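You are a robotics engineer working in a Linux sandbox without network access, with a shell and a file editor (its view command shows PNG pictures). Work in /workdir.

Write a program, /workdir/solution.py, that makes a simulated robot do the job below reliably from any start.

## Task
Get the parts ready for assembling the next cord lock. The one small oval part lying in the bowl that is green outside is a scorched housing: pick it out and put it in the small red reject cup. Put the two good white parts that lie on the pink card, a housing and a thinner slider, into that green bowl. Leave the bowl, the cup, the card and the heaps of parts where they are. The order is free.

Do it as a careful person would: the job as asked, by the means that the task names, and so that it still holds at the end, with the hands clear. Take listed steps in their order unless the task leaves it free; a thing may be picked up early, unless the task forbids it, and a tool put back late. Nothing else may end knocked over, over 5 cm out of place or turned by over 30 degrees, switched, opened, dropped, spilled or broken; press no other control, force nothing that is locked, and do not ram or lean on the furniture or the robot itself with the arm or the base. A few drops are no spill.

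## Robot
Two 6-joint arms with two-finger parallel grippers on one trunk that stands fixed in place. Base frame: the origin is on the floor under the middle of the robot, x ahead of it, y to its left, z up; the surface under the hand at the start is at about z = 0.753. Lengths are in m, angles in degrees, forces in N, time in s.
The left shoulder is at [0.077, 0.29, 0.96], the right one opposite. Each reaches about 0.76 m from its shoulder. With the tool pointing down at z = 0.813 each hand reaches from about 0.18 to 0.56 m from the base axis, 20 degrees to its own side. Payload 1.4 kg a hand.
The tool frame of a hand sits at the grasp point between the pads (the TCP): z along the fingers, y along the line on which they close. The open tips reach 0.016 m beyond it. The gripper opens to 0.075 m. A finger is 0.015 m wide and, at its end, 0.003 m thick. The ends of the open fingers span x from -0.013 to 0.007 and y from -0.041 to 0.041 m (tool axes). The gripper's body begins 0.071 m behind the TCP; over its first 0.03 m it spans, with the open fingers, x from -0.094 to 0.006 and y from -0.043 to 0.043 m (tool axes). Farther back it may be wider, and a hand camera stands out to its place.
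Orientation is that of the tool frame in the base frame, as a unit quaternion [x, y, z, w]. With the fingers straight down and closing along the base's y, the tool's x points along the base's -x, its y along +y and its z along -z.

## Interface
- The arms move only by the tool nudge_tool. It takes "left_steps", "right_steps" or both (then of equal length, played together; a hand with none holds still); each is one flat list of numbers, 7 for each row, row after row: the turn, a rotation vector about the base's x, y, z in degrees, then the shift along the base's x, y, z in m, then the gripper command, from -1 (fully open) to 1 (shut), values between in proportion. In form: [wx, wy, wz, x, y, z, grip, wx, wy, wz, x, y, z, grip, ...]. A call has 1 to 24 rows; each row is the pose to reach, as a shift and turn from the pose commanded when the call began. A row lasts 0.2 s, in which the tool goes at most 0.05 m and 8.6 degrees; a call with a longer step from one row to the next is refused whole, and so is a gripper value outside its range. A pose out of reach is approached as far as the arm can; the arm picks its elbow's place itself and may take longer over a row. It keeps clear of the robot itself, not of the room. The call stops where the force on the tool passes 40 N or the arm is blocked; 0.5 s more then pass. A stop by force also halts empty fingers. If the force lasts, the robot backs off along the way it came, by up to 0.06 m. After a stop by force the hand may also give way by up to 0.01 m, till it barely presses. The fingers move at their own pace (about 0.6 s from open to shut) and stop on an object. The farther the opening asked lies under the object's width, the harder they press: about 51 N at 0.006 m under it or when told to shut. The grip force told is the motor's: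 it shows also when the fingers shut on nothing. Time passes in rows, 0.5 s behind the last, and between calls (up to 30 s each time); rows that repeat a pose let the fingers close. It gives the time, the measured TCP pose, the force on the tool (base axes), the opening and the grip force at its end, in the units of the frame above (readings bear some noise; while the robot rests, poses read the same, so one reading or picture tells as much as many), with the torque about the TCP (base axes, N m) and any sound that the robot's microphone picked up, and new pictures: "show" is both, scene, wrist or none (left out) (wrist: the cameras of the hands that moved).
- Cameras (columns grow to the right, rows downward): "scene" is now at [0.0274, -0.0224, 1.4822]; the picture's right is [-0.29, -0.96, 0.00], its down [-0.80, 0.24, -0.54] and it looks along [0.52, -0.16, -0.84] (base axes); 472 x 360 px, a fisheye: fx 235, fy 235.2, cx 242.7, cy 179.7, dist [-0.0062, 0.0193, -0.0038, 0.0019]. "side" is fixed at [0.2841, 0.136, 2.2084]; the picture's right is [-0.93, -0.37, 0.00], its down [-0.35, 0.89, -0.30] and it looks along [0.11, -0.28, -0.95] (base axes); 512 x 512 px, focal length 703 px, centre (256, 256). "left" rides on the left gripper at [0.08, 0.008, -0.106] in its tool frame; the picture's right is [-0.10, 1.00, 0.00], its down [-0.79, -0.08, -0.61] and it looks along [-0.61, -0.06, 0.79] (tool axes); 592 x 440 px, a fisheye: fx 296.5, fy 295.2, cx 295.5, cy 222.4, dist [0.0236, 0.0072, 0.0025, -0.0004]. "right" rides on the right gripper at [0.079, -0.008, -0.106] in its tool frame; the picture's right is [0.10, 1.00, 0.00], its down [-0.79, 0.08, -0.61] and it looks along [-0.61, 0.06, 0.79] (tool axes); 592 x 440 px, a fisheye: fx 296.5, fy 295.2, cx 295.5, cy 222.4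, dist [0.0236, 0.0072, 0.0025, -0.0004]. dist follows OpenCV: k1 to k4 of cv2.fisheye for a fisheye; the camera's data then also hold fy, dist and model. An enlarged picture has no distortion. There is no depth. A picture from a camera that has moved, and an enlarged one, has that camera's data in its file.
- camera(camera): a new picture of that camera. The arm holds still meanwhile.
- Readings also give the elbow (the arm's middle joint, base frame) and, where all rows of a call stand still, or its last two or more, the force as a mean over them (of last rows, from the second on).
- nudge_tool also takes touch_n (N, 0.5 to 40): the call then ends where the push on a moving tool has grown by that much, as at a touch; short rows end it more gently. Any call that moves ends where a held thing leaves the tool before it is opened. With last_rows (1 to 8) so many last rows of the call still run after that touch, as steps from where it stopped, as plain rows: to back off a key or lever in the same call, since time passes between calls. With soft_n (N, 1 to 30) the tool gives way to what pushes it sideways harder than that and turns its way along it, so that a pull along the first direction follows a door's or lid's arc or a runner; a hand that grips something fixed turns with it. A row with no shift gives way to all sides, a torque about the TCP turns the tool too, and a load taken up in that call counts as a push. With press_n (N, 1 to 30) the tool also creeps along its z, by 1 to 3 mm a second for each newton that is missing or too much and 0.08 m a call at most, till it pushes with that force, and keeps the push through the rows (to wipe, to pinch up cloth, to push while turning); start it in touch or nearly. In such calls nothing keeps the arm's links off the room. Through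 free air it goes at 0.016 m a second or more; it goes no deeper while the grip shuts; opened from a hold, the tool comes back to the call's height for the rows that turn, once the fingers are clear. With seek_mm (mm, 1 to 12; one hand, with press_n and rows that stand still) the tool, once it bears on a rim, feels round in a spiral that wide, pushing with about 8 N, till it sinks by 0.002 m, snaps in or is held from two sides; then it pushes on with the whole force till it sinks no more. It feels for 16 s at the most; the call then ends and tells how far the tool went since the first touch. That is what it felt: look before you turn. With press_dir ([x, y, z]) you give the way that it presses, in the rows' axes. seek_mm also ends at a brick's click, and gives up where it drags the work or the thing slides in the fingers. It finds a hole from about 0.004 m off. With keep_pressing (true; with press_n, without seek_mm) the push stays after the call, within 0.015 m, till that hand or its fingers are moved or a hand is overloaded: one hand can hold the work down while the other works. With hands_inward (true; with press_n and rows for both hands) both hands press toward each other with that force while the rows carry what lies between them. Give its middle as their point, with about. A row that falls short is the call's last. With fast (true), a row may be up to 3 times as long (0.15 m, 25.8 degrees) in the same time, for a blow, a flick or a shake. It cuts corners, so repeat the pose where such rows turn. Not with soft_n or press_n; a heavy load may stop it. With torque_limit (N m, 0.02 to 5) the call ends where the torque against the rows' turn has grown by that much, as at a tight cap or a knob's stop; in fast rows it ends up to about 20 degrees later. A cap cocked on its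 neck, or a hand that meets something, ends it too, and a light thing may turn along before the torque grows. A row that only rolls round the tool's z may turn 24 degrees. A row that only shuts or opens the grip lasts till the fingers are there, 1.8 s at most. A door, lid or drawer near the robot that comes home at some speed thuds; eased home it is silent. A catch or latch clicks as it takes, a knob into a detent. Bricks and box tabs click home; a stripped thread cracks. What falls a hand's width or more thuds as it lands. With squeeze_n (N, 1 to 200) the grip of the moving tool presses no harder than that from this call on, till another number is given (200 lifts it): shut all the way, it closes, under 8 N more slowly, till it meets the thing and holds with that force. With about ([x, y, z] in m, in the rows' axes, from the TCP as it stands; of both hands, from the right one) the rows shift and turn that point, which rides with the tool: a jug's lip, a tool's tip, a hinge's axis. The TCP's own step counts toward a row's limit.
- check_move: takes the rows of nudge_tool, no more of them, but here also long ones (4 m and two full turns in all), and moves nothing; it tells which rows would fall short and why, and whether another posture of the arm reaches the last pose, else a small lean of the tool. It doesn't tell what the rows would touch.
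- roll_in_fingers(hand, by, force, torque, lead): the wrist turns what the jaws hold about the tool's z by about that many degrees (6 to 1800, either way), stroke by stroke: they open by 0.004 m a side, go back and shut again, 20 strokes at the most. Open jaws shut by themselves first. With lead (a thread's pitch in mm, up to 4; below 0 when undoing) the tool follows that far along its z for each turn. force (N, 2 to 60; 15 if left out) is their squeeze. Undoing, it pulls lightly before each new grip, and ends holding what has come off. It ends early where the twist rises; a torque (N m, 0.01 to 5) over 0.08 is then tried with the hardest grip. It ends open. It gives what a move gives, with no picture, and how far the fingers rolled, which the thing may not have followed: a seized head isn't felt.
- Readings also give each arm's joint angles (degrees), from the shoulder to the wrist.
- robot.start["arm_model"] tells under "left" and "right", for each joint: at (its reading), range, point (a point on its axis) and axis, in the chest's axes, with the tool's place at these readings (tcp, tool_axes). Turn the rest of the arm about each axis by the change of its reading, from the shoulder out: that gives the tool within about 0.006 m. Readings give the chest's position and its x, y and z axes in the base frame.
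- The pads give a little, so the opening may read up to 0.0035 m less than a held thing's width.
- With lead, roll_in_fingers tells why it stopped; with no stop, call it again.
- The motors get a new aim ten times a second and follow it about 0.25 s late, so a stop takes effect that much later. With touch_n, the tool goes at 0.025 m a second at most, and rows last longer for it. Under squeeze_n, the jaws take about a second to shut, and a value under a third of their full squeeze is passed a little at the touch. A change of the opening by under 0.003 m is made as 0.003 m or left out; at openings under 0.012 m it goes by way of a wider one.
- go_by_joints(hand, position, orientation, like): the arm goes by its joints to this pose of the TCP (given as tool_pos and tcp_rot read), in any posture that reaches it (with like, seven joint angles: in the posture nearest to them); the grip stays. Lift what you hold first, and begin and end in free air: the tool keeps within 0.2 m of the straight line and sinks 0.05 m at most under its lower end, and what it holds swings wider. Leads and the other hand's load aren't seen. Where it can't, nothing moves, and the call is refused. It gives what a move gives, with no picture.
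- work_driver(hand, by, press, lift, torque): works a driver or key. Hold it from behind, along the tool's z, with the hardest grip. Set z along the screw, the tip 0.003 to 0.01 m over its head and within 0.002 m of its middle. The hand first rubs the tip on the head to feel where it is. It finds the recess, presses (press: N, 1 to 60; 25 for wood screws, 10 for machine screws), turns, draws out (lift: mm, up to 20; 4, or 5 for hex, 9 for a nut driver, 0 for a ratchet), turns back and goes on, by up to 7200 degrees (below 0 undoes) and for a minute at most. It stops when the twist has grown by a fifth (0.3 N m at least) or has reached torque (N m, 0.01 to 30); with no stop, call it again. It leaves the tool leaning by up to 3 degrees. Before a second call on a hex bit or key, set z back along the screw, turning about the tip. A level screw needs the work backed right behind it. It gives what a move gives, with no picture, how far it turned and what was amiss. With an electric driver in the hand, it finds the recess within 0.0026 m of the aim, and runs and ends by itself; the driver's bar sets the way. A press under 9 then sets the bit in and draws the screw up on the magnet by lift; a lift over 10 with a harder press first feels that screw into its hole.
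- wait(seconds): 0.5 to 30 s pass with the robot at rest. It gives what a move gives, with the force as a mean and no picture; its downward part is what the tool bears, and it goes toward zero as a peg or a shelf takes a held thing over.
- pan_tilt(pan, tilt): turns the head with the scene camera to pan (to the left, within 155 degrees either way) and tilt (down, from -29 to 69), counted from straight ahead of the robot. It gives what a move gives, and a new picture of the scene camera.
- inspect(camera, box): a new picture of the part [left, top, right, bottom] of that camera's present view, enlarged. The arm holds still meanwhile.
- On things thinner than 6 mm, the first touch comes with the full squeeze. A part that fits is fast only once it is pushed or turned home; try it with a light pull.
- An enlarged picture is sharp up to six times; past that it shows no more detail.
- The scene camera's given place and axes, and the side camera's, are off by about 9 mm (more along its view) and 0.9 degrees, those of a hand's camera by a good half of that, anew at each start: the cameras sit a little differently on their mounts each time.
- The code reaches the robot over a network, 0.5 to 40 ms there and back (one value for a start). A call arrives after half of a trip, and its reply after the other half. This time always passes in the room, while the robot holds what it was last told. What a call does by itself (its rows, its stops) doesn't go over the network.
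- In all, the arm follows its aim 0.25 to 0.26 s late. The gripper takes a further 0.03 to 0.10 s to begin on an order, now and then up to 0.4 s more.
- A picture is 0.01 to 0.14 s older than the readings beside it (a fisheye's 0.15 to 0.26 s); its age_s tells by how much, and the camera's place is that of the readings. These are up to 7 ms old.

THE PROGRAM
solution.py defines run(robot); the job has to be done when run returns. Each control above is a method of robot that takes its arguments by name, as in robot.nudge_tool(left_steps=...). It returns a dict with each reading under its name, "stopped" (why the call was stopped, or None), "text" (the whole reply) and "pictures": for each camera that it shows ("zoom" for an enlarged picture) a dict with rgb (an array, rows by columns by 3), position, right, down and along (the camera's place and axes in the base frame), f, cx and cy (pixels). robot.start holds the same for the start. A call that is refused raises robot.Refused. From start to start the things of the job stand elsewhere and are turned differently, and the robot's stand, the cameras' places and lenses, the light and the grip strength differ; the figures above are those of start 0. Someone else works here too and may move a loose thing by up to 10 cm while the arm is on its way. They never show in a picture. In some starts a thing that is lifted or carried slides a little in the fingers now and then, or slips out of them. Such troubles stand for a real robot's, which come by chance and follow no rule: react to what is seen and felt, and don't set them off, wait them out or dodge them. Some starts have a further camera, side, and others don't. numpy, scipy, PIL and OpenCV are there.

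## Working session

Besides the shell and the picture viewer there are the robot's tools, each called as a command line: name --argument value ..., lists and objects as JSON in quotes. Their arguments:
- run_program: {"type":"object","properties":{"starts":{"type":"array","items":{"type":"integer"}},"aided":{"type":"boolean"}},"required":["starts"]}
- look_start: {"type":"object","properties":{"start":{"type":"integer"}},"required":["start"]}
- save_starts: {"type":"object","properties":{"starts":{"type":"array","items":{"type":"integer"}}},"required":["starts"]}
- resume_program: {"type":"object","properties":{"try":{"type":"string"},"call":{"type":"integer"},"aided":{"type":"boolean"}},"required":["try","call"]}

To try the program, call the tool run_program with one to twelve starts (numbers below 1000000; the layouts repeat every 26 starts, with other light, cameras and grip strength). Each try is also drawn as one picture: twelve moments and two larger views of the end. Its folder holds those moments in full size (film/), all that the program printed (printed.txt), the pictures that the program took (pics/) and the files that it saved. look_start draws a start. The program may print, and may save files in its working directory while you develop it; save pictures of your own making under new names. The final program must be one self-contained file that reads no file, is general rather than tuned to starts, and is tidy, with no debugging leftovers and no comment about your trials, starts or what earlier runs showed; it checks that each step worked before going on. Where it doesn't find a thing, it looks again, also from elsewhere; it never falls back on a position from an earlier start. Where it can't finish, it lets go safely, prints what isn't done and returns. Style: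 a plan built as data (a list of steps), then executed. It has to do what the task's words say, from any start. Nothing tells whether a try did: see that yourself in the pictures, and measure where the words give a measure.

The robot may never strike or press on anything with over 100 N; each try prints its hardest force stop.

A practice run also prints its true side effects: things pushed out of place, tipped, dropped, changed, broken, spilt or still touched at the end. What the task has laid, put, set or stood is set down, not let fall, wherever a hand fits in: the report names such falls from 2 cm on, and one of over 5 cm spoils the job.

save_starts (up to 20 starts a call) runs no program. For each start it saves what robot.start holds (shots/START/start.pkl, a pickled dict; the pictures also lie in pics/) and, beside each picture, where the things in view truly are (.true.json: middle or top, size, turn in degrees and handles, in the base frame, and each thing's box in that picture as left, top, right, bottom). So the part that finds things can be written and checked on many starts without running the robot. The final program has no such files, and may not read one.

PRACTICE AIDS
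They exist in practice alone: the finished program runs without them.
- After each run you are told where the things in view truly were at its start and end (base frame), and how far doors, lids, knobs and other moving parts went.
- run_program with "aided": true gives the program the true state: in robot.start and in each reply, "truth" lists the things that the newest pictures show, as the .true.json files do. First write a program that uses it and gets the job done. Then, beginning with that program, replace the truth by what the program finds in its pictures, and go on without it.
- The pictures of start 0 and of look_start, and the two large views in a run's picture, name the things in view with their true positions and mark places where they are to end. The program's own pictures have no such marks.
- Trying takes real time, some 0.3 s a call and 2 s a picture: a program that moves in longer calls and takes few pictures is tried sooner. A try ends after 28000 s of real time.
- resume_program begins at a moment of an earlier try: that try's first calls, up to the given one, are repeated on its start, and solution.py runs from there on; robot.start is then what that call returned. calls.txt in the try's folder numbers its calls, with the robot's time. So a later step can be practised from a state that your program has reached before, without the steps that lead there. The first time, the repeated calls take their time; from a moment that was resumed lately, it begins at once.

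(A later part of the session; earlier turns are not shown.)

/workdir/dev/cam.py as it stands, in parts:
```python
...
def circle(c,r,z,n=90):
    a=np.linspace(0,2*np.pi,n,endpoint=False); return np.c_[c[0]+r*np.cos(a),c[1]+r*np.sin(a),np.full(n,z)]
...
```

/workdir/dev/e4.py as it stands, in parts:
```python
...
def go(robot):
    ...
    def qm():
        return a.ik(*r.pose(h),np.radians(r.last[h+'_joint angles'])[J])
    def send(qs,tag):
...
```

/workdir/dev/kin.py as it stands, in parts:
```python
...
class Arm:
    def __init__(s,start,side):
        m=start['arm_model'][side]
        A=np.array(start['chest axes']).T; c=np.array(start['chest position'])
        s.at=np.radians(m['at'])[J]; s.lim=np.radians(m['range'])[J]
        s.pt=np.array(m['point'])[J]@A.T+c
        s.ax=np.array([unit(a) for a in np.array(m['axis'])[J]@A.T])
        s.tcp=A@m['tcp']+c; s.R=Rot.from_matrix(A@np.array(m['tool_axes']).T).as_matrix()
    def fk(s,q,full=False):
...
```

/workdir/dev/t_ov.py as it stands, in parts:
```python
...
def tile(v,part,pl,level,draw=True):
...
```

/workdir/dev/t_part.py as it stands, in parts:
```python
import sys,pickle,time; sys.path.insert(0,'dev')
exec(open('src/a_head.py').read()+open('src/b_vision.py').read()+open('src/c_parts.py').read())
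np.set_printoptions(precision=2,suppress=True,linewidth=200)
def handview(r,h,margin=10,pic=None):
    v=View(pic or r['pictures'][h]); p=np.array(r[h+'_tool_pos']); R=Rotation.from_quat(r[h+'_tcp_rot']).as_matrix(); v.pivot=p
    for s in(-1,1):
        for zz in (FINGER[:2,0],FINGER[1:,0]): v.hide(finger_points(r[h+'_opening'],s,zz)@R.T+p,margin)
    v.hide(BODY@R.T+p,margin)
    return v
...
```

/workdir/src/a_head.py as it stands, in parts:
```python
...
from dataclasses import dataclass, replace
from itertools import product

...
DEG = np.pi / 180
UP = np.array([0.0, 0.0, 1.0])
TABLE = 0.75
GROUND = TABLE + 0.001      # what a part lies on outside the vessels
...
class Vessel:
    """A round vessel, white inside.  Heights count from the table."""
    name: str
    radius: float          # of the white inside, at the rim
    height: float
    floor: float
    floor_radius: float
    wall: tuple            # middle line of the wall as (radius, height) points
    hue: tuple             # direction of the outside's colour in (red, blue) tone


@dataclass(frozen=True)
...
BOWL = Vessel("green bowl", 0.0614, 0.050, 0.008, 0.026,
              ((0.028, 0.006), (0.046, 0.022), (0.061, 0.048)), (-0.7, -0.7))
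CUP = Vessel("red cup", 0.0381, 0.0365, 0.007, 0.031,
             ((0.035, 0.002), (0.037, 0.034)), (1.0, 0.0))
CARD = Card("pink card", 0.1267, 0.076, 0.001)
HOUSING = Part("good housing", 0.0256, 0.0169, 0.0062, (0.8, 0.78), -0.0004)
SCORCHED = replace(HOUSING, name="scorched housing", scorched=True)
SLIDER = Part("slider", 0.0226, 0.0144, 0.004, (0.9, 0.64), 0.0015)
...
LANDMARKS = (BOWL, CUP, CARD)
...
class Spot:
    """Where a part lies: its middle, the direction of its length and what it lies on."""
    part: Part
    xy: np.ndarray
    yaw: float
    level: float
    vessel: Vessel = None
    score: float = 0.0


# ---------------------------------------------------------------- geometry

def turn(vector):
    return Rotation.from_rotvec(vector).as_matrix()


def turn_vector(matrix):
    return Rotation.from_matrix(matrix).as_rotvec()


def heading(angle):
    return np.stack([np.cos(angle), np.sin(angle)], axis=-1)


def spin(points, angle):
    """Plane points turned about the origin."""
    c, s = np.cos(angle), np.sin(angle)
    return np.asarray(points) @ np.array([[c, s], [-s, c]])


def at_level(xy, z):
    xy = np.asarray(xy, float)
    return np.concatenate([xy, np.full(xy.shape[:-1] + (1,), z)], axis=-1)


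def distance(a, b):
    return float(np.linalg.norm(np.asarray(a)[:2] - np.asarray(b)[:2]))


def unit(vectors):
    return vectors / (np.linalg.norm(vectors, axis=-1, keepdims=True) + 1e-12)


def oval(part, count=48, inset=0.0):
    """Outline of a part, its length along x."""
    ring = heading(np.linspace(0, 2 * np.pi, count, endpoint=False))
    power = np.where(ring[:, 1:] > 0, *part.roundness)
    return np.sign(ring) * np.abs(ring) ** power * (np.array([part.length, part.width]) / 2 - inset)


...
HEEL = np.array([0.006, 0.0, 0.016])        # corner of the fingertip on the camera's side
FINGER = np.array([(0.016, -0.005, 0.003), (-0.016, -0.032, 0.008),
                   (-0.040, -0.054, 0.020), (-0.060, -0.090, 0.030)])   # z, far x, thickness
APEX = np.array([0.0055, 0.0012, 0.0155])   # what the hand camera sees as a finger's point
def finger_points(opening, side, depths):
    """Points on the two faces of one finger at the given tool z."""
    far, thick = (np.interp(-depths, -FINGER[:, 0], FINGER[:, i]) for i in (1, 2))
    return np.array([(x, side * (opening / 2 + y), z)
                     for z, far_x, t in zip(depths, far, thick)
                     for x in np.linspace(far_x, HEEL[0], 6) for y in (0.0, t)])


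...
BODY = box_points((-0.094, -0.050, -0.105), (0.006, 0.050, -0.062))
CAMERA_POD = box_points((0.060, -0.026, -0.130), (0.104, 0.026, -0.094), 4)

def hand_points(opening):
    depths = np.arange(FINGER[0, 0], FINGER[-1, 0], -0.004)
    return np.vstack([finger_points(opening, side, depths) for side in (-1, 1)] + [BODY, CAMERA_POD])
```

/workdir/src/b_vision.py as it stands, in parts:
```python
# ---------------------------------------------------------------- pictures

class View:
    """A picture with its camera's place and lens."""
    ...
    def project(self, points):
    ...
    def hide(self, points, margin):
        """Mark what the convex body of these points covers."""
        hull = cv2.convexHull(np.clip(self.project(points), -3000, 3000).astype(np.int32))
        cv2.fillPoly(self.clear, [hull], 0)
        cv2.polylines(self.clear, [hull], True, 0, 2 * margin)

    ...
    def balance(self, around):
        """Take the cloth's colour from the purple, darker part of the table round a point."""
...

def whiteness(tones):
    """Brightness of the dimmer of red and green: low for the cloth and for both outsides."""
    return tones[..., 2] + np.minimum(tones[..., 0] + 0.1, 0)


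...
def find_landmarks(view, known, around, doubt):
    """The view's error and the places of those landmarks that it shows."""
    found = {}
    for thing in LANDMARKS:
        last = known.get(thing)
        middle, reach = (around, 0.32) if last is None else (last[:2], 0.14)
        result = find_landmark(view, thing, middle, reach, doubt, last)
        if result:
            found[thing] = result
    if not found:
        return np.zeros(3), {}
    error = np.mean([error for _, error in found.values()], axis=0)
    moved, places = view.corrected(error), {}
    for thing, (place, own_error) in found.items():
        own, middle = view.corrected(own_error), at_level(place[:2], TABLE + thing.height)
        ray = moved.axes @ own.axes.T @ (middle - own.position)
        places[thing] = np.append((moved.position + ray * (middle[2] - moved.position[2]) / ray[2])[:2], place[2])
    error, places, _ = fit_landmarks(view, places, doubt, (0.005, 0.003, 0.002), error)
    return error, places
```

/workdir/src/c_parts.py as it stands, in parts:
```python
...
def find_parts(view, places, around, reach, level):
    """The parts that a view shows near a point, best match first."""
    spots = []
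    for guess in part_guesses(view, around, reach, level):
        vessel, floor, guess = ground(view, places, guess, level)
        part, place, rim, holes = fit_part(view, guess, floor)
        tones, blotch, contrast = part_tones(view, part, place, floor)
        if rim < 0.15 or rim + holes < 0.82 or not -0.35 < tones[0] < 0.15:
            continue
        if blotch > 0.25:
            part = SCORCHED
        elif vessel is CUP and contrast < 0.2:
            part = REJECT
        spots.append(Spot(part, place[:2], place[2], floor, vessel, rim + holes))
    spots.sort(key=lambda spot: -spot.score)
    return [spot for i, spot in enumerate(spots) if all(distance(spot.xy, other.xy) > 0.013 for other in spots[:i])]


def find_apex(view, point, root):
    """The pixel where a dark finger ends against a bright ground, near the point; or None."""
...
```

```bash
cd /workdir && df -h . | tail -1 && python - <<'E'
s=open('src/c_parts.py').read()
s=s.replace("        if blotch > 0.25:\n","        if blotch > (0.25 if part is HOUSING else 0.42):\n")
s=s.replace("contrast < 0.2:","contrast < 0.22:")
open('src/c_parts.py','w').write(s)
E
cat > src/d_arm.py <<'E'
# ---------------------------------------------------------------- the arms

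HOVER = TABLE + BOWL.height + 0.03      # fingertips at this height pass over the vessels
WIDEST = 0.075
SQUEEZE = 20.0


class Mishap(Exception):
    """A step didn't work; looking again and repeating it may help."""


class Chain:
    """An arm's joints, worked out for many postures at once."""

    def __init__(self, start, side):
        model, chest = start["arm_model"][side], np.transpose(start["chest axes"])
        self.used = np.linalg.norm(model["axis"], axis=1) > 0.5
        self.home = np.array(model["at"])[self.used] * DEG
        self.limits = np.array(model["range"])[self.used].T * DEG
        self.points = np.array(model["point"])[self.used] @ chest.T + start["chest position"]
        self.axes = unit(np.array(model["axis"])[self.used] @ chest.T)
        self.tcp = chest @ model["tcp"] + start["chest position"]
        self.tool = Rotation.from_matrix(chest @ np.transpose(model["tool_axes"])).as_matrix()

    def forward(self, joints):
        """The tool's positions and rotations, and a point and the direction of each joint's axis."""
        rotation, shift, points, axes = np.tile(np.eye(3), (len(joints), 1, 1)), 0.0, [], []
        for point, axis, angles in zip(self.points, self.axes, (joints - self.home).T):
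            points.append(rotation @ point + shift)
            axes.append(rotation @ axis)
            rotation = rotation @ turn(np.outer(angles, axis))
            shift = points[-1] - rotation @ point
        return rotation @ self.tcp + shift, rotation @ self.tool, np.stack(points, 1), np.stack(axes, 1)

    def solve(self, positions, rotations):
        """Joint angles for the poses, and whether they reach them."""
        joints = np.tile(self.home, (len(positions), 1))
        for _ in range(30):
            position, rotation, points, axes = self.forward(joints)
            miss = np.hstack([positions - position, 0.2 * turn_vector(rotations @ rotation.swapaxes(1, 2))])
            effect = np.concatenate([np.cross(axes, position[:, None] - points), 0.2 * axes], axis=2)
            step = np.linalg.solve(effect @ effect.swapaxes(1, 2) + 1e-4 * np.eye(6), effect @ miss[..., None])[..., 0]
            joints = np.clip(joints + step / np.maximum(np.abs(step).max(axis=1, keepdims=True) / 0.4, 1), *self.limits)
        return joints, np.linalg.norm(miss, axis=1) < 0.001

    def strain(self, positions, rotations):
        """A cost for poses near the stretched arm or a joint's stop; infinite for those beyond."""
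        joints, reached = self.solve(positions, rotations)
        room = np.minimum(joints - self.limits[0], self.limits[1] - joints) / DEG
        cost = (np.maximum(40 - room[:, 2], 0) / 15) ** 2 + (np.maximum(15 - room.min(axis=1), 0) / 8) ** 2
        return np.where(reached & (room.min(axis=1) > 4) & (room[:, 2] > 12), cost, np.inf)


class Arm:
    """One arm.  Its poses are its readings, corrected by what its camera has shown of the table."""

    def __init__(self, robot, side):
        self.robot, self.side = robot, side
        self.chain = Chain(robot.start, side)
        self.tilt, self.rise = np.eye(3), 0.0
        self.mount = np.zeros(3)            # shift of the camera, in the tool frame
        self.levelled = self.calibrated = self.parked = False
        self.grip = -1.0
        self.reply = robot.start

    def reading(self, name):
        return np.array(self.reply[f"{self.side}_{name}"], float)

    @property
    def position(self):
        return self.reading("tool_pos") + self.rise * UP

    @property
    def rotation(self):
        return self.tilt @ Rotation.from_quat(self.reading("tcp_rot")).as_matrix()

    @property
    def opening(self):
        return float(self.reading("opening"))

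    @property
    def holding(self):
        return self.grip == 1.0 and self.opening > 0.0015

    @property
    def tip_height(self):
        ends = np.vstack([finger_points(self.opening, side, FINGER[:1, 0]) for side in (-1, 1)])
        return (ends @ self.rotation[2]).min() + self.position[2]

    def as_read(self, positions, rotations):
        return positions - self.rise * UP, self.tilt.T @ rotations

    def correct(self, error):
        self.tilt = turn([error[0], error[1], 0.0]) @ self.tilt
        self.rise += error[2]
        self.levelled = True

    def view(self, picture):
        """A picture of this hand's camera, placed as the hand is, with the gripper masked."""
        view, position, rotation = View(picture), self.position, self.rotation
        view.position = position + self.tilt @ (view.position - self.reading("tool_pos")) + rotation @ self.mount
        view.axes, view.pivot = self.tilt @ view.axes, position
        margin = int(view.focal[0] * (0.008 if self.calibrated else 0.035))
        for side, depths in product((-1, 1), (FINGER[:2, 0], FINGER[1:, 0])):
            view.hide(finger_points(self.opening, side, depths) @ rotation.T + position, margin)
        view.hide(BODY @ rotation.T + position, 3 * margin)
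        return view

    def zoom(self, points):
        """An enlarged view of the part of the picture that holds these points."""
        wide, rotation = self.robot.start["pictures"][self.side], self.rotation
        start = Rotation.from_quat(self.robot.start[f"{self.side}_tcp_rot"]).as_matrix()
        local = (points - self.position) @ rotation - self.mount
        pixels = View(wide).project(local @ start.T + self.robot.start[f"{self.side}_tool_pos"])
        box = frame(pixels, np.shape(wide["rgb"]))
        return box and self.view(self.robot.inspect(camera=self.side, box=box)["pictures"]["zoom"])

    def play(self, shifts, turns, **options):
        """Go through shifts and turns that count from the pose as it is now."""
        self.parked = False
        shift, rotation = np.zeros(3), np.eye(3)
        for first in range(0, len(shifts), 16):
            rows = [[*turn_vector(turns[i] @ rotation.T) / DEG, *(shifts[i] - shift), self.grip]
                    for i in range(len(shifts))[first:first + 16]]
            steps = [float(value) for row in rows + rows[-1:] * 2 for value in row]
            self.reply = self.robot.nudge_tool(**{f"{self.side}_steps": steps}, **options)
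            if self.reply["stopped"]:
                raise Mishap(f"the {self.side} arm stopped: {self.reply['stopped']}")
            shift, rotation = shifts[first + len(rows) - 1], turns[first + len(rows) - 1]

    def nudge(self, shift, twist=(0.0, 0.0, 0.0), pace=0.015, **options):
        count = int(max(np.linalg.norm(shift) / pace, np.linalg.norm(twist) / (5 * DEG))) + 1
        shares = np.arange(1, count + 1)[:, None] / count
        self.play(shares * shift, turn(shares * twist), **options)

    def miss(self, pose):
        return pose[0] - self.position, turn_vector(pose[1] @ self.rotation.T)

    def settle(self, pose, tolerance):
        """Go straight to a pose, and on by what is missing while friction holds the arm back."""
        for _ in range(6):
            shift, twist = self.miss(pose)
            if np.linalg.norm(shift * (1, 1, 0.5)) < tolerance and np.linalg.norm(twist) < 2 * DEG + 5 * tolerance:
                return
            self.nudge(shift, twist)
        if np.linalg.norm(self.miss(pose)[0]) > 0.012:
            raise Mishap(f"the {self.side} arm doesn't get to its place")

    def lift(self, height=HOVER):
        for _ in range(4):
            if self.tip_height < height - 0.006:
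                self.nudge(UP * (height + 0.006 - self.tip_height), pace=0.012)

    def travel(self, pose):
        """Rise clear, then swing the joints evenly to a pose without sinking on the way."""
        self.lift()
        shift, twist = self.miss(pose)
        if np.linalg.norm(shift) > 0.03 or np.linalg.norm(twist) > 10 * DEG:
            start = self.reading("joint angles")[self.chain.used] * DEG
            goal = self.chain.solve(*self.as_read(pose[0][None], pose[1][None]))[0][0]
            positions, rotations = self.chain.forward(np.linspace(start, goal, 201))[:2]
            positions[:, 2] = np.maximum(positions[:, 2], np.linspace(*positions[[0, -1], 2], 201))
            turned = np.linalg.norm(turn_vector(rotations[1:] @ rotations[:-1].swapaxes(1, 2)), axis=1)
            moved = np.linalg.norm(np.diff(positions, axis=0), axis=1)
            rows = np.cumsum(np.maximum(moved / (0.02 if self.holding else 0.035), turned / (6 * DEG)))
            marks = 1 + np.searchsorted(rows, np.linspace(0, rows[-1], int(rows[-1]) + 2)[1:])
            self.play(positions[marks] - positions[0], rotations[marks] @ rotations[0].T)
        self.settle(pose, 0.005)

    def touch_down(self, pose):
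        """Step down toward a pose, keeping over it, till the hand no longer follows."""
        top, pressed = self.position[2], 0.0
        for _ in range(14):
            shift, twist = self.miss(pose)
            before, free = self.position[2], shift[2] < -0.003 and pressed == 0.0
            self.nudge(np.append(shift[:2] * free, -0.006), twist * free, pace=0.004)
            sunk = before - self.position[2]
            pressed = pressed + 0.006 - sunk if sunk < 0.0025 else 0.0
            if pressed > (0.008 if top - self.position[2] > 0.005 else 0.022):
                break
        if abs(self.miss(pose)[0][2]) > 0.012:
            raise Mishap(f"the {self.side} hand meets the ground at a wrong height")

    def open(self, width):
        self.grip = 1 - 2 * min(width, WIDEST) / WIDEST
        self.nudge(np.zeros(3))

    def shut(self):
        self.grip = 1.0
        self.nudge(np.zeros(3), squeeze_n=SQUEEZE)

    def park(self):
        """Go up and to this arm's own side, out of the other's way and the head camera's view."""
        if not self.parked:
            self.travel(tool_poses(np.array([0.25, 0.42 * np.sign(self.chain.points[0, 1]), 1.01]), 0.0, 0.0))
            self.parked = True


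# ---------------------------------------------------------------- choosing how to hold the hand

LEANS = np.arange(0, 46, 5) * DEG
PINCH = (0.006, 0.0058, 0.0053, 0.0042, 0.003, 0.0022, 0.0015, 0.0009, 0.0005, 0.0)     # heel to the pads' middle


def tool_poses(point, yaw, lean):
    """Poses that pinch at a point on the ground, the fingers leaning forward along the yaw."""
    rotation = Rotation.from_euler("ZY", np.stack([yaw, np.negative(lean)], axis=-1)).as_matrix() * (-1, 1, -1)
    ahead = heading(yaw) * np.interp(lean, LEANS, PINCH)[..., None]
    return point - rotation @ HEEL - at_level(ahead, 0.0), rotation


@dataclass(frozen=True)
class Stance:
    arm: Arm
    yaw: float
    lean: float
    opening: float
    cost: float

    def pose(self, xy, z):
        return tool_poses(at_level(xy[:2], z), self.yaw, self.lean)


def gaps(points, inside, places, others):
    """For each set of points its least gap to the vessels and to other parts."""
    height, gap = points[..., 2] - TABLE, np.full(points.shape[:-1], 1.0)
    for vessel in (vessel for vessel in VESSELS if vessel in places):
        radius = np.linalg.norm(points[..., :2] - places[vessel][:2], axis=-1)
        radii, heights = np.transpose(vessel.wall)
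        aside = np.interp(height, heights, radii) - radius if vessel is inside else radius - vessel.radius
        gap = np.minimum(gap, np.maximum(height - vessel.height, aside - 0.002))
    for other in others:
        gap = np.minimum(gap, np.maximum(points[..., 2] - other.level - other.part.height,
                                         other.gap(points[..., :2])) + 0.003)
    return gap.min(axis=-1)


def best_stance(arm, spot, options, places, others=()):
    """The cheapest of the options (yaw, lean, opening, cost) for working at a spot; or None."""
    yaws, leans, openings, costs = np.transpose(options)
    point = at_level(spot.xy, spot.level)
    positions, rotations = tool_poses(point, yaws, leans)
    costs = costs + np.maximum(*(arm.chain.strain(*arm.as_read(positions + rise * UP, rotations))
                                 for rise in (0.0, HOVER - spot.level)))
    for i in np.flatnonzero(np.isfinite(costs)):
        gap = gaps(hand_points(openings[i]) @ rotations[i].T + positions[i], spot.vessel, places, others)
        camera = positions[i] + rotations[i] @ CAMERA_POD.mean(axis=0) + 0.015 * UP
        sight = gaps(np.linspace(point + 0.003 * UP, camera, 40), spot.vessel, places, ())
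        costs[i] += np.inf if gap < 0 else (max(0.008 - gap, 0) / 0.003) ** 2 + 3 * np.clip(1 - sight / 0.008, 0, 2)
    best = costs.argmin()
    if np.isfinite(costs[best]):
        return Stance(arm, yaws[best], leans[best], openings[best], costs[best])
    return None


def grasp_options(spot):
    """Ways to take a part, across its width if possible."""
    return [(spot.yaw + (quarter * 90 + skew) * DEG, lean,
             (spot.part.length if quarter % 2 else spot.part.width) + 0.013,
             (lean / (20 * DEG)) ** 2 * (1.6 if quarter % 2 else 1.0) + 2.0 * (quarter % 2) + (skew / 12) ** 2)
            for quarter, skew, lean in product(range(4), (-12, -6, 0, 6, 12), LEANS)]


def free_options(arm, xy, opening, wanted_lean=0.0):
    """Ways to hold the hand where its yaw is free; the cheapest points away from the shoulder."""
    outward = np.arctan2(*(xy[:2] - arm.chain.points[0, :2])[::-1])
    return [(outward + swing * DEG, lean, opening, ((lean - wanted_lean) / (20 * DEG)) ** 2 + (swing / 80) ** 2)
            for swing, lean in product(range(-90, 91, 15), LEANS)]
E
python - <<'E'
s=open('/workdir/src/a_head.py').read()
s=s.replace('''    score: float = 0.0
''','''    score: float = 0.0

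    def gap(self, points):
        """How far plane points lie outside the part."""
        along, across = np.moveaxis(spin(points - self.xy, -self.yaw), -1, 0)
        straight = (self.part.length - self.part.width) / 2
        return np.hypot(np.maximum(np.abs(along) - straight, 0), across) - self.part.width / 2
''')
s=s.replace('def hand_points(','@cache\ndef hand_points(').replace('from itertools','from functools import cache\nfrom itertools')
open('/workdir/src/a_head.py','w').write(s)
s=open('/workdir/src/b_vision.py').read()
s=s.replace('''def whiteness(''','''def frame(pixels, shape):
    """A square box round the pixels, inside a picture of that shape; None if they lie outside."""
    size = np.array(shape[1::-1])
    low, high = np.clip(pixels.min(axis=0), 0, size), np.clip(pixels.max(axis=0), 0, size)
    if (high - low).min() < 12:
        return None
    side = np.clip((high - low).max(), size[0] / 6, size[1])
    corner = np.clip((low + high - side) / 2, 0, size - side)
    return [int(value) for value in (*corner, *(corner + side))]


def whiteness(''')
open('/workdir/src/b_vision.py','w').write(s)
E
python -V
```

```text
/dev/vda        252G  2.0G   80G   3% /
Python 3.13.15
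```

```bash
cd /workdir && python - <<'E'
s=open('src/d_arm.py').read()
a=s.index('    def zoom(self'); b=s.index('    def play(self')
s=s[:a]+'''    def zoom(self, points):
        """An enlarged view of these points; None if they are out of sight."""
        box = frame(self.eye, (points - self.position) @ self.rotation - self.mount)
        return box and self.view(self.robot.inspect(camera=self.side, box=box)["pictures"]["zoom"])

'''+s[b:]
s=s.replace('''        self.reply = robot.start

''','''        self.reply = robot.start
        self.eye = View(robot.start["pictures"][side])      # the camera, in the tool frame
        self.eye.position = (self.eye.position - self.position) @ self.rotation
        self.eye.axes = self.rotation.T @ self.eye.axes

''')
s=s[:s.index('@dataclass(frozen=True)\nclass Stance')]+'''@dataclass(frozen=True)
class Stance:
    """How a hand stands at a spot, with its fingers opened so far."""
    arm: Arm
    yaw: float
    lean: float
    opening: float
    offset: np.ndarray
    cost: float

    def pose(self, xy, z):
        return tool_poses(at_level(xy[:2] + self.offset, z), self.yaw, self.lean)


@dataclass(frozen=True)
class Load:
    """A part in the fingers: its length's angle to the hand's yaw, and how it was taken."""
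    part: Part
    angle: float
    lean: float
    width: float


def wall_gap(points, inside, places):
    """For each set of points, its least gap to the vessels; it dips into the one named, if any."""
    height, gap = points[..., 2] - TABLE, np.ones(points.shape[:-1])
    for vessel in (vessel for vessel in VESSELS if vessel in places):
        radius = np.linalg.norm(points[..., :2] - places[vessel][:2], axis=-1)
        radii, heights = np.transpose(vessel.wall)
        aside = np.interp(height, heights, radii) - radius if vessel is inside else radius - vessel.radius
        gap = np.minimum(gap, np.maximum(height - vessel.height, aside - 0.002))
    return gap.min(axis=-1)


def part_gap(points, others):
    """For each set of points, its least gap to the parts at these spots."""
    gap = np.ones(points.shape[:-1])
    for other in others:
        gap = np.minimum(gap, np.maximum(points[..., 2] - other.level - other.part.height, other.gap(points[..., :2])))
    return gap.min(axis=-1)


def best_stance(arm, spot, options, places, others=(), load=None):
    """The cheapest of the options (yaw, lean, opening, cost) at a spot, or None.

    With a load, the stance also gets the offset from the spot at which there is most room."""
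    yaws, leans, openings, costs = np.transpose(options)
    point = at_level(spot.xy, spot.level)
    positions, rotations = tool_poses(point, yaws, leans)
    costs = costs + np.maximum(*(arm.chain.strain(*arm.as_read(positions + rise * UP, rotations))
                                 for rise in (0.0, HOVER - spot.level)))
    berths, berth_costs, best = np.zeros((1, 2)), 0.0, None
    if load and spot.vessel:
        berths = np.array(list(product(np.linspace(-0.015, 0.015, 7), np.linspace(-0.015, 0.015, 9))))
        berth_costs = (berths[:, 0] / 0.025) ** 2 + ((np.abs(berths[:, 1]) - spot.vessel.berth) / 0.01) ** 2
    for i in np.argsort(costs):
        if costs[i] >= (best.cost if best else np.inf):
            break
        points = hand_points(openings[i]) @ rotations[i].T + positions[i]
        offsets = at_level(spin(berths, yaws[i] + (load.angle if load else 0.0)), 0.0)[:, None]
        if load:
            points = np.vstack([points, point + at_level(spin(oval(load.part, 16), yaws[i] + load.angle), 0.0)])
        walls, parts = wall_gap(points + offsets, spot.vessel, places), part_gap(points + offsets, others)
        camera = positions[i] + rotations[i] @ arm.eye.position + 0.01 * UP
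        sight = wall_gap(np.linspace(point + FACE * UP, camera, 40), spot.vessel, places)
        total = (costs[i] + berth_costs + (np.maximum(0.005 - walls, 0) / 0.002) ** 2
                 + (np.clip(0.004 - parts, 0, 0.008) / 0.0025) ** 2
                 + np.clip(1 - sight / 0.008, 0, 2) * (0.5 if load else 3.0) + np.where(walls < -0.001, np.inf, 0))
        if total.min() < (best.cost if best else np.inf):
            best = Stance(arm, yaws[i], leans[i], openings[i], offsets[total.argmin(), 0, :2], total.min())
    return best


def grasp_options(spot):
    """Ways to take a part, across its width if possible."""
    return [(spot.yaw + (quarter * 90 + skew) * DEG, lean,
             (spot.part.length if quarter % 2 else spot.part.width) + 0.013,
             (lean / (20 * DEG)) ** 2 * (1.6 if quarter % 2 else 1.0) + 2.0 * (quarter % 2) + (skew / 12) ** 2)
            for quarter, skew, lean in product(range(4), (-12, -6, 0, 6, 12), LEANS)]


def free_options(arm, xy, opening, lean=0.0, swing=0):
    """Ways to hold the hand at any yaw; best is that lean, and that swing (degrees) from straight out."""
    outward = np.arctan2(*(xy[:2] - arm.chain.points[0, :2])[::-1])
    return [(outward + angle * DEG, each, opening,
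             ((each - lean) / (20 * DEG)) ** 2 + ((angle - swing) / (30 if swing else 80)) ** 2)
            for angle, each in product(range(-90, 91, 15), LEANS)]


def lookout(arm, xy, swing=0, height=0.125):
    """The cost of a pose that points at a place on the table from that height, and the pose."""
    yaws, leans, _, costs = np.transpose(free_options(arm, xy, 0.0, swing=swing))
    positions, rotations = tool_poses(at_level(xy[:2], TABLE), yaws, leans)
    positions = positions - rotations[:, :, 2] * (height / np.cos(leans))[:, None]
    costs = costs + arm.chain.strain(*arm.as_read(positions, rotations))
    best = costs.argmin()
    return costs[best], (positions[best], rotations[best])
'''
open('src/d_arm.py','w').write(s)
s=open('src/b_vision.py').read()
s=s.replace('''def frame(pixels, shape):
    """A square box round the pixels, inside a picture of that shape; None if they lie outside."""
    size = np.array(shape[1::-1])
''','''def frame(view, points):
    """A square box in the view's picture round the points; None if they lie outside."""
    pixels, size = view.project(points), np.array(view.rgb.shape[1::-1])
''')
open('src/b_vision.py','w').write(s)
s=open('src/a_head.py').read()
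s=s.replace('''in (red, blue) tone
''','''in (red, blue) tone
    berth: float           # how far aside of the middle a part is laid, to leave room for another
''').replace('(-0.7, -0.7))','(-0.7, -0.7), 0.01)').replace('(1.0, 0.0))','(1.0, 0.0), 0.0)')
s=s.replace('''def distance(a''','''def circle(middle, radius, count):
    return np.asarray(middle)[:2] + radius * heading(np.linspace(0, 2 * np.pi, count, endpoint=False))


def distance(a''')
open('src/a_head.py','w').write(s)
E
cat > src/e_job.py <<'E'
# ---------------------------------------------------------------- the job

OVERLOOKS = ((0.43, -0.05), (0.33, -0.30), (0.40, 0.25), (0.62, -0.15))     # together they cover the arms' reach
LOW = 0.016         # height of the fingertips over the ground for the last look before they touch
STRAY = 0.16        # farthest that a part may be from where it was last known


class GiveUp(Exception):
    """A step can't be done."""


class Job:
    """What is known of the table, and the skills that the plan's steps call."""

    def __init__(self, robot):
        self.robot = robot
        self.arms = [Arm(robot, side) for side in ("right", "left")]
        self.arm = self.arms[0]
        self.places, self.spots, self.neighbours = {}, {}, []
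        self.cloth = np.zeros(3)
        self.load = None

    # ---- looking

    def overlook(self, wanted):
        """Find landmarks with the head camera, and with the hands' where it shows too little."""
        for arm in self.arms:
            arm.park()
        missing, head = set(wanted), self.robot.start["pictures"]["scene"]["position"]
        for xy in map(np.array, OVERLOOKS):
            pan, tilt = np.arctan2(xy[1], xy[0]), np.arctan2(head[2] - TABLE, distance(xy, head))
            reply = self.robot.pan_tilt(pan=float(pan / DEG), tilt=float(min(tilt / DEG, 68)))
            box = frame(View(reply["pictures"]["scene"]), at_level(circle(xy, 0.3, 12), TABLE))
            view = View(self.robot.inspect(camera="scene", box=box)["pictures"]["zoom"]).balance(xy)
            places = find_landmarks(view, {}, xy, np.array([0.2 * DEG, 0.2 * DEG, 0.002]))[1]
            self.places.update({thing: places[thing] for thing in missing & set(places)})
            missing -= set(places)
            if not missing:
                return
        for xy in map(np.array, OVERLOOKS):
            self.go_look(xy, xy, height=0.2)
            missing -= set(self.look(forget=missing))
            if not missing:
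                return
        raise GiveUp("not found: " + ", ".join(thing.name for thing in missing))

    def look(self, forget=()):
        """Level the working arm on a picture of its camera; gives the landmarks that it shows."""
        arm = self.arm
        view = arm.view(self.robot.camera(camera=arm.side)["pictures"][arm.side]).balance(arm.position)
        doubt = np.array([1.2 * DEG, 1.2 * DEG, 0.005] if arm.levelled else [3 * DEG, 3 * DEG, 0.01])
        known = {thing: place for thing, place in self.places.items() if thing not in forget}
        error, places = find_landmarks(view, known, arm.position, doubt)
        if places:
            arm.correct(error)
        self.places.update(places)
        self.cloth = view.cloth
        return places

    def parts_near(self, xy, reach, level):
        view = self.arm.zoom(at_level(circle(xy, reach + 0.025, 12), level))
        if view is None:
            return []
        view.cloth = self.cloth
        return find_parts(view, self.places, xy, reach, level)

    def take_over(self, arm):
        for other in self.arms:
            if other is not arm:
                other.park()
        self.arm = arm

    def go_look(self, xy, then, swing=0, height=0.125):
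        """Bring a camera over a place, with the arm that is best placed for it and for what follows."""
        offers = [(*lookout(arm, xy, swing, height), arm) for arm in ([self.arm] if self.load else self.arms)]
        cost, pose, arm = min(offers, key=lambda offer: offer[0] + min(lookout(offer[2], then)[0], 20)
                              + 0.5 * (offer[2] is not self.arm))
        if np.isfinite(cost):
            self.take_over(arm)
            arm.travel(pose)

    def visit(self, thing, then):
        """Look at a landmark from above, following it if it has been moved."""
        for swing in (0, 60, -60, None, 0):
            if swing is None:
                self.overlook([thing])
                continue
            for _ in range(3):
                expected = self.places[thing][:2]
                self.go_look(expected, then, swing)
                if thing not in self.look():
                    break
                if distance(self.places[thing], expected) < 0.035:
                    return
        raise GiveUp(f"the {thing.name} can't be seen from near")

    def floor_of(self, thing, part=None):
        """The middle of a vessel's floor, or of the card, as a spot."""
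        if thing is CARD:
            return Spot(part, self.places[thing][:2], 0.0, GROUND)
        return Spot(part, self.places[thing][:2], 0.0, TABLE + thing.floor, thing)

    def pick_out(self, part, xy, reach, level):
        """The part's spot, if the working arm's camera shows it near a place."""
        spots = self.parts_near(xy, reach, level)
        for spot in spots:
            self.spots.setdefault(spot.part, spot)
        found = min((spot for spot in spots if spot.part == part), key=lambda spot: distance(spot.xy, xy), default=None)
        if found:
            self.spots[part] = found
            self.neighbours = [spot for spot in self.neighbours if distance(spot.xy, xy) > reach]
            self.neighbours += [spot for spot in spots if spot is not found]
        return found

    def locate(self, part, source, target):
        """Seek a part where it was last known, then all round that place and from other sides."""
        last, then = self.spots.get(part), self.places[target]
        home = last.vessel if last else source
        self.neighbours = []
        if home:
            self.visit(home, then)
            last = self.floor_of(home)
            found = self.pick_out(part, last.xy, 0.06 if home is CARD else 0.035, last.level)
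            if found:
                return found
        for swing, height in ((0, 0.14), (70, 0.17), (-70, 0.17), (0, 0.22)):
            self.go_look(last.xy, then, swing, height)
            self.look()
            for xy in (last.xy, *circle(last.xy, STRAY - 0.06, 6)):
                found = self.pick_out(part, xy, 0.06, GROUND)
                if found:
                    return found
            for vessel in VESSELS:
                if swing == 0 and distance(self.places[vessel], last.xy) < STRAY + vessel.radius:
                    self.visit(vessel, then)
                    found = self.pick_out(part, self.places[vessel][:2], 0.035, TABLE + vessel.floor)
                    if found:
                        return found
        raise GiveUp(f"the {part.name} can't be seen")

    def sight(self, spot, reach):
        """Measure a part again from where the hand is now."""
        found = self.pick_out(spot.part, spot.xy, reach, spot.level)
        if not found:
            raise Mishap(f"the {spot.part.name} isn't seen where it lay")
        return found

    def calibrate(self):
        """Find how the hand camera sits from where it sees the fingertips against the white bowl."""
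        arm = self.arm
        arm.open(0.032)
        for swing in (0, 45, -45):
            cost, pose = lookout(arm, self.places[BOWL], swing)
            if arm.calibrated or not np.isfinite(cost):
                continue
            if not arm.levelled:
                arm.travel(pose)
                self.look()
            spot = self.floor_of(BOWL)
            stance = best_stance(arm, replace(spot, level=HOVER), free_options(arm, spot.xy, 0.032, swing=swing), {})
            if stance is None:
                continue
            ahead = 0.025 - (HOVER - TABLE - BOWL.height) * np.tan(32 * DEG + stance.lean)
            arm.travel(stance.pose(spot.xy + ahead * heading(stance.yaw), HOVER))
            arm.calibrate()

    # ---- handling

    def plan_release(self, arm, spot, load, others=()):
        options = free_options(arm, spot.xy, round(load.width + 0.008, 3), load.lean)
        return best_stance(arm, spot, options, self.places, others, load)

    def plan_grasp(self, spot, target, arms):
        """The cheapest grasp, counting in how well that arm then reaches the target."""
        offers = []
        for arm in arms:
            grasp = best_stance(arm, spot, grasp_options(spot), self.places, self.neighbours)
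            if grasp:
                load = Load(spot.part, spot.yaw - grasp.yaw, grasp.lean, grasp.opening - 0.013)
                release = self.plan_release(arm, self.floor_of(target), load)
                offers.append((grasp.cost + (release.cost if release else 50) + 0.7 * (arm is not self.arm), grasp))
        if not offers:
            raise Mishap(f"no hand gets at the {spot.part.name}")
        return min(offers, key=lambda offer: offer[0])[1]

    def pick_up(self, spot, target):
        grasp = self.plan_grasp(spot, target, self.arms)
        arm = grasp.arm
        self.take_over(arm)
        if not arm.calibrated:
            self.calibrate()
        if not arm.levelled:
            self.go_look(spot.xy, spot.xy)
            self.look()
        for reach in (0.05, 0.035):
            arm.open(grasp.opening)
            arm.travel(grasp.pose(spot.xy, HOVER))
            self.look()
            before, spot = (grasp, spot), self.sight(spot, reach)
            grasp = self.plan_grasp(spot, target, [arm])
            if distance(spot.xy, before[1].xy) < 0.012 and np.cos(grasp.yaw - before[0].yaw) > 0.97:
                break
        arm.open(grasp.opening)
        arm.travel(grasp.pose(spot.xy, HOVER))
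        arm.settle(grasp.pose(spot.xy, spot.level + LOW), 0.003)
        spot, lead = self.sight(spot, 0.015), np.zeros(2)
        for attempt in range(4):
            if attempt:
                arm.lift(spot.level + LOW)
            aim = spot.xy + lead
            arm.touch_down(grasp.pose(aim, spot.level))
            arm.rise += spot.level - arm.tip_height
            lead = 0.7 * arm.miss(grasp.pose(aim, spot.level))[0][:2] + 0.3 * lead
            spot = self.sight(spot, 0.012)
            along, across = spin(arm.miss(grasp.pose(spot.xy, spot.level))[0][:2], -grasp.yaw)
            if abs(along) < 0.0025 and abs(across) < 0.004:
                break
        arm.shut()
        if not arm.holding:
            raise Mishap(f"the fingers missed the {spot.part.name}")
        self.load = Load(spot.part, round((spot.yaw - grasp.yaw) / (np.pi / 2)) * np.pi / 2, grasp.lean, arm.opening)
        arm.lift()

    def set_down(self, stance, spot):
        arm, part = self.arm, self.load.part
        arm.touch_down(stance.pose(spot.xy, spot.level))
        self.spots[part], self.load = replace(spot, part=part, xy=spot.xy + stance.offset), None
        arm.open(stance.opening)
        arm.lift()

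    def put_in(self, vessel):
        """Carry the load over a vessel and lay it on a free part of the floor."""
        arm, others = self.arm, []
        for near in (False, False, True):
            spot = self.floor_of(vessel)
            stance = self.plan_release(arm, spot, self.load, others)
            if stance is None:
                raise Mishap(f"the {arm.side} hand doesn't reach into the {vessel.name}")
            arm.travel(stance.pose(spot.xy, HOVER))
            if vessel not in self.look():
                self.visit(vessel, spot.xy)
            elif distance(self.places[vessel], spot.xy) < 0.02:
                break
        else:
            raise Mishap(f"the {vessel.name} isn't where it was")
        spot = self.floor_of(vessel)
        stance = self.plan_release(arm, spot, self.load, self.parts_near(spot.xy, 0.028, spot.level)) or stance
        arm.travel(stance.pose(spot.xy, HOVER))
        if vessel not in self.look() or distance(self.places[vessel], spot.xy) > 0.01:
            raise Mishap(f"the {vessel.name} isn't where it was")
        spot = self.floor_of(vessel)
        arm.settle(stance.pose(spot.xy, TABLE + vessel.height + 0.008), 0.003)
        arm.settle(stance.pose(spot.xy, spot.level + LOW), 0.003)
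        if not arm.holding:
            raise Mishap(f"the {self.load.part.name} has left the fingers")
        self.set_down(stance, spot)

    def recover(self):
        """After a mishap: note where a lost part fell, and get the hand clear."""
        arm = self.arm
        if self.load and not arm.holding:
            self.spots[self.load.part] = Spot(self.load.part, arm.position[:2], 0.0, GROUND)
            self.load = None
        if arm.grip == 1.0 and not self.load:
            arm.open(0.03)
        arm.lift()

    # ---- the plan's steps

    def survey(self):
        self.overlook(LANDMARKS)

    def bring(self, part, source, target):
        """See to it that a part lies in the target vessel; it is done when it has been seen there."""
        shaken = False
        for _ in range(14):
            try:
                if shaken:
                    self.recover()
                    shaken = False
                if self.load:
                    self.put_in(target)
                elif self.locate(part, source, target).vessel is target:
                    return
                else:
                    self.pick_up(self.spots[part], target)
            except Mishap as mishap:
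                print(f"Trying again: {mishap}.")
                shaken = True
        raise GiveUp("too many tries")

    def withdraw(self):
        for arm in self.arms:
            arm.park()


PLAN = [
    ("find the bowl, the cup and the card", Job.survey),
    ("put the scorched housing in the red cup", Job.bring, SCORCHED, BOWL, CUP),
    ("put the good housing in the green bowl", Job.bring, HOUSING, CARD, BOWL),
    ("put the slider in the green bowl", Job.bring, SLIDER, CARD, BOWL),
    ("take the hands away", Job.withdraw),
]


def run(robot):
    job, undone = Job(robot), []
    for words, action, *things in PLAN:
        try:
            action(job, *things)
        except (GiveUp, Mishap, robot.Refused) as reason:
            undone.append(f"{words} ({reason})")
    print("Not done: " + "; ".join(undone) if undone else "Done.")
E
python - <<'E'
s=open('/workdir/src/d_arm.py').read()
s=s.replace('''    def view(self, picture):
        """A picture of this hand's camera, placed as the hand is, with the gripper masked."""''','''    def view(self, picture):
        """A picture of this hand's camera, placed as the hand is, with the gripper masked."""''')
s=s.replace('''    def play(self''','''    def calibrate(self):
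        """Shift the camera's mount so that the fingertips, seen against white, are where they belong."""
        rotation = self.rotation
        tips = np.array([APEX * (1, side, 1) + (0, side * self.opening / 2, 0) for side in (-1, 1)])
        tips = tips @ rotation.T + self.position
        view = self.zoom(np.vstack([tips + 0.02 * axis for axis in (*rotation.T, *-rotation.T)]))
        pixels = [find_apex(view, tip, tip - 0.01 * rotation[:, 2]) for tip in tips]
        if any(pixel is None for pixel in pixels):
            return
        per_metre = view.focal[0] / np.linalg.norm(tips[0] - view.position)
        fit = least_squares(lambda shift: np.append((view.project(tips - rotation @ shift) - pixels) / per_metre / 0.0004,
                                                    shift / 0.004), np.zeros(3), x_scale=0.001)
        if fit.cost < 8:
            self.mount, self.calibrated = fit.x, True

    def play(self''')
s=s.replace('''    def open(self, width):
        self.grip = 1 - 2 * min(width, WIDEST) / WIDEST
        self.nudge(np.zeros(3))
''','''    def open(self, width):
        grip = 1 - 2 * width / WIDEST
        if grip != self.grip:
            self.grip = grip
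            self.nudge(np.zeros(3))
''')
open('/workdir/src/d_arm.py','w').write(s)
E
cat > dev/devlog.py <<'E'


# ===== DEV ONLY =====
import pickle, time, traceback
np.set_printoptions(precision=1, suppress=True, linewidth=200)
LOG, TXT, NOW = [], [], [0.0]
def note(*a):
    TXT.append('%3d %5.1f ' % (len(LOG) - 1, NOW[0]) + ' '.join(str(x) for x in a))
def slim(r):
    r = dict(r)
    if r.get('pictures'):
        r['pictures'] = {k: {**p, 'rgb': cv2.imencode('.png', np.ascontiguousarray(p['rgb']))[1]} for k, p in r['pictures'].items()}
    return r
class Proxy:
    def __init__(s, robot):
        s.r, s.start, s.Refused = robot, robot.start, robot.Refused
        LOG.append(('start', {}, slim(robot.start), None))
    def __getattr__(s, name):
        def call(**k):
            r = getattr(s.r, name)(**k)
            NOW[0] = r.get('time_s', NOW[0])
            j = JOB[0]
            LOG.append((name, k, slim(r), dict(side=j.arm.side, tilt=j.arm.tilt.copy(), rise=j.arm.rise, mount=j.arm.mount.copy(), reply={k: v for k, v in j.arm.reply.items() if k not in ('pictures', 'truth')}, cal=j.arm.calibrated, lev=j.arm.levelled, cloth=j.cloth, places={t.name: p for t, p in j.places.items()})))
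            return r
        return call
JOB = [None]
def wrap(cls, name, before=None, after=None):
    f = getattr(cls, name)
    def g(self, *a, **k):
        state = before(self, *a, **k) if before else None
        try:
            out = f(self, *a, **k)
        except (Mishap, GiveUp) as e:
            if not getattr(e, 'noted', 0): note('!!', name, e); e.noted = 1
            raise
        if after: after(self, out, state, *a, **k)
        return out
    setattr(cls, name, g)
mm = lambda v: np.round(np.asarray(v) * 1000, 1)
def sp(s): return f'{s.part.name[:8]}@{mm(s.xy)} {s.yaw / DEG % 180:.0f} {s.vessel.name[-4:] if s.vessel else "-"} {s.score:.2f}'
def st(s): return s and f'{s.arm.side} yaw {(s.yaw / DEG + 180) % 360 - 180:.0f} lean {s.lean / DEG:.0f} op {s.opening * 1000:.0f} off {mm(s.offset)} cost {s.cost:.1f}'
wrap(Job, '__init__', after=lambda j, *a: JOB.__setitem__(0, j))
wrap(Job, 'look', after=lambda j, o, s, **k: note('look', j.arm.side, 'tilt', turn_vector(j.arm.tilt)[:2] / DEG, 'rise', mm(j.arm.rise), *[f'{t.name[-4:]}{mm(p[:2])}' for t, p in o.items()]))
wrap(Job, 'overlook', after=lambda j, o, s, *a: note('overlook', *[f'{t.name[-4:]}{mm(p[:2])}' for t, p in j.places.items()]))
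wrap(Job, 'parts_near', after=lambda j, o, s, xy, reach, level: (note('parts', mm(xy), reach, '|', ' | '.join(map(sp, o))), LOG[-1][3].update(near=(xy, reach, level))))
wrap(Job, 'plan_grasp', after=lambda j, o, s, *a: note('GRASP', st(o)))
wrap(Job, 'set_down', before=lambda j, stance, spot: note('RELEASE', st(stance)))
for n in ('pick_up', 'put_in', 'locate', 'visit', 'recover'): wrap(Job, n, before=lambda j, *a, n=n: note('--', n))
wrap(Arm, 'calibrate', after=lambda a, o, s: note('calibrate', a.side, a.calibrated, mm(a.mount)))
wrap(Arm, 'nudge', before=lambda a, *x, **k: a.position, after=lambda a, o, p, shift, twist=(0, 0, 0), **k: note('   nudge', mm(shift), 'got', mm(a.position - p), 'tw', np.round(np.array(twist) / DEG, 1), 'tip z %.1f' % ((a.tip_height - TABLE) * 1000), 'F', a.reading('contact_force'), 'op %.1f' % (a.opening * 1000)))
wrap(Arm, 'travel', after=lambda a, o, s, pose: note('  travel', a.side, mm(pose[0]), 'miss', mm(a.miss(pose)[0]), a.reading('joint angles')))
wrap(Arm, 'touch_down', after=lambda a, o, s, pose: note('TOUCH miss', mm(a.miss(pose)[0]), np.round(a.miss(pose)[1] / DEG, 1)))
wrap(Arm, 'shut', after=lambda a, o, s: note('SHUT', mm(a.opening), a.reading('gripper_force')))
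_run = run
def run(robot):
    t = time.time()
    try:
        _run(Proxy(robot))
    except Exception:
        TXT.append(traceback.format_exc()); print(TXT[-1][-900:])
    finally:
        print('robot s %.0f, calls %d, real s %.0f' % (NOW[0], len(LOG), time.time() - t))
        pickle.dump(LOG, open('log.pkl', 'wb')); open('notes.txt', 'w').write('\n'.join(TXT) + '\n')
E
cat > dev/build.sh <<'E'
#!/bin/bash
# build.sh [dev]
cd /workdir
python - "$1" <<'P'
import glob,sys
s='\n\n\n'.join(open(f).read().strip('\n') for f in sorted(glob.glob('src/*.py')))+'\n'
if sys.argv[1]=='dev': s+=open('dev/devlog.py').read()
open('solution.py','w').write(s); compile(s,'solution.py','exec'); print(s.count('\n'),'lines')
P
E
chmod +x dev/build.sh; dev/build.sh dev; python - <<'E'
import sys,pickle,time; sys.path.insert(0,'/workdir')
from solution import *
class R: pass
for s,(b,c,h,yaw) in {0:((0.43,0.05),(0.309,-0.125),(0.53,-0.06),90),11:((0.53,0.15),(0.442,-0.133),(0.63,0.04),90),19:((0.339,-0.269),(0.202,-0.214),(0.332,-0.417),45)}.items():
    r=R(); r.start=pickle.load(open(f'/workdir/shots/{s}/start.pkl','rb'))
    j=Job(r); j.places={BOWL:np.r_[b,0],CUP:np.r_[c,0]}
    t=time.time()
    for a in j.arms:
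        print(s,a.side,'look',[round(lookout(a,np.array(x))[0],1) for x in (b,c,h)])
        for part,spot,tg in ((SCORCHED,Spot(SCORCHED,np.array(b),yaw*DEG,0.758,BOWL),CUP),(HOUSING,Spot(HOUSING,np.array(h),yaw*DEG,0.751),BOWL)):
            g=best_stance(a,spot,grasp_options(spot),j.places)
            print('   ',part.name,st(g),'->',g and st(j.plan_release(a,j.floor_of(tg),Load(part,spot.yaw-g.yaw,g.lean,g.opening-0.013))))
    print(time.time()-t)
E
```

```text
1299 lines
0 right look [np.float64(0.2), np.float64(0.0), np.float64(0.6)]
    scorched housing right yaw 90 lean 10 op 30 off [0. 0.] cost 0.4 -> right yaw 35 lean 10 op 25 off [-4.1 -2.9] cost 0.1
    good housing right yaw 90 lean 20 op 30 off [0. 0.] cost 1.1 -> right yaw 43 lean 20 op 25 off [ 5.2 -5.4] cost 0.1
0 left look [np.float64(0.1), np.float64(0.2), np.float64(1.6)]
    scorched housing left yaw -90 lean 0 op 30 off [0. 0.] cost 0.0 -> left yaw -60 lean 10 op 25 off [-2.5  4.3] cost 0.3
    good housing left yaw -90 lean 40 op 30 off [0. 0.] cost 4.5 -> left yaw -34 lean 25 op 25 off [4.2 6.2] cost 1.0
0.6310091018676758
11 right look [np.float64(2.2), np.float64(0.0), np.float64(3.0)]
    scorched housing None -> None
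    good housing right yaw 12 lean 45 op 39 off [0. 0.] cost 12.2 -> None
11 left look [np.float64(0.2), np.float64(1.0), np.float64(2.2)]
    scorched housing left yaw 90 lean 0 op 30 off [0. 0.] cost 0.0 -> left yaw -49 lean 25 op 25 off [0. 0.] cost 2.2
    good housing left yaw 0 lean 40 op 39 off [0. 0.] cost 8.4 -> left yaw -18 lean 25 op 34 off [10.7 -3.4] cost 0.9
0.5603773593902588
19 right look [np.float64(0.0), np.float64(0.0), np.float64(0.0)]
    scorched housing right yaw 45 lean 0 op 30 off [0. 0.] cost 0.0 -> right yaw 31 lean 0 op 25 off [-8.6 -5.2] cost 1.0
    good housing right yaw 45 lean 0 op 30 off [0. 0.] cost 0.0 -> right yaw 6 lean 5 op 25 off [ 0.8 -7.5] cost 0.2
19 left look [np.float64(2.2), np.float64(0.6), np.float64(5.1)]
    scorched housing None -> None
    good housing None -> None
0.37984657287597656
```

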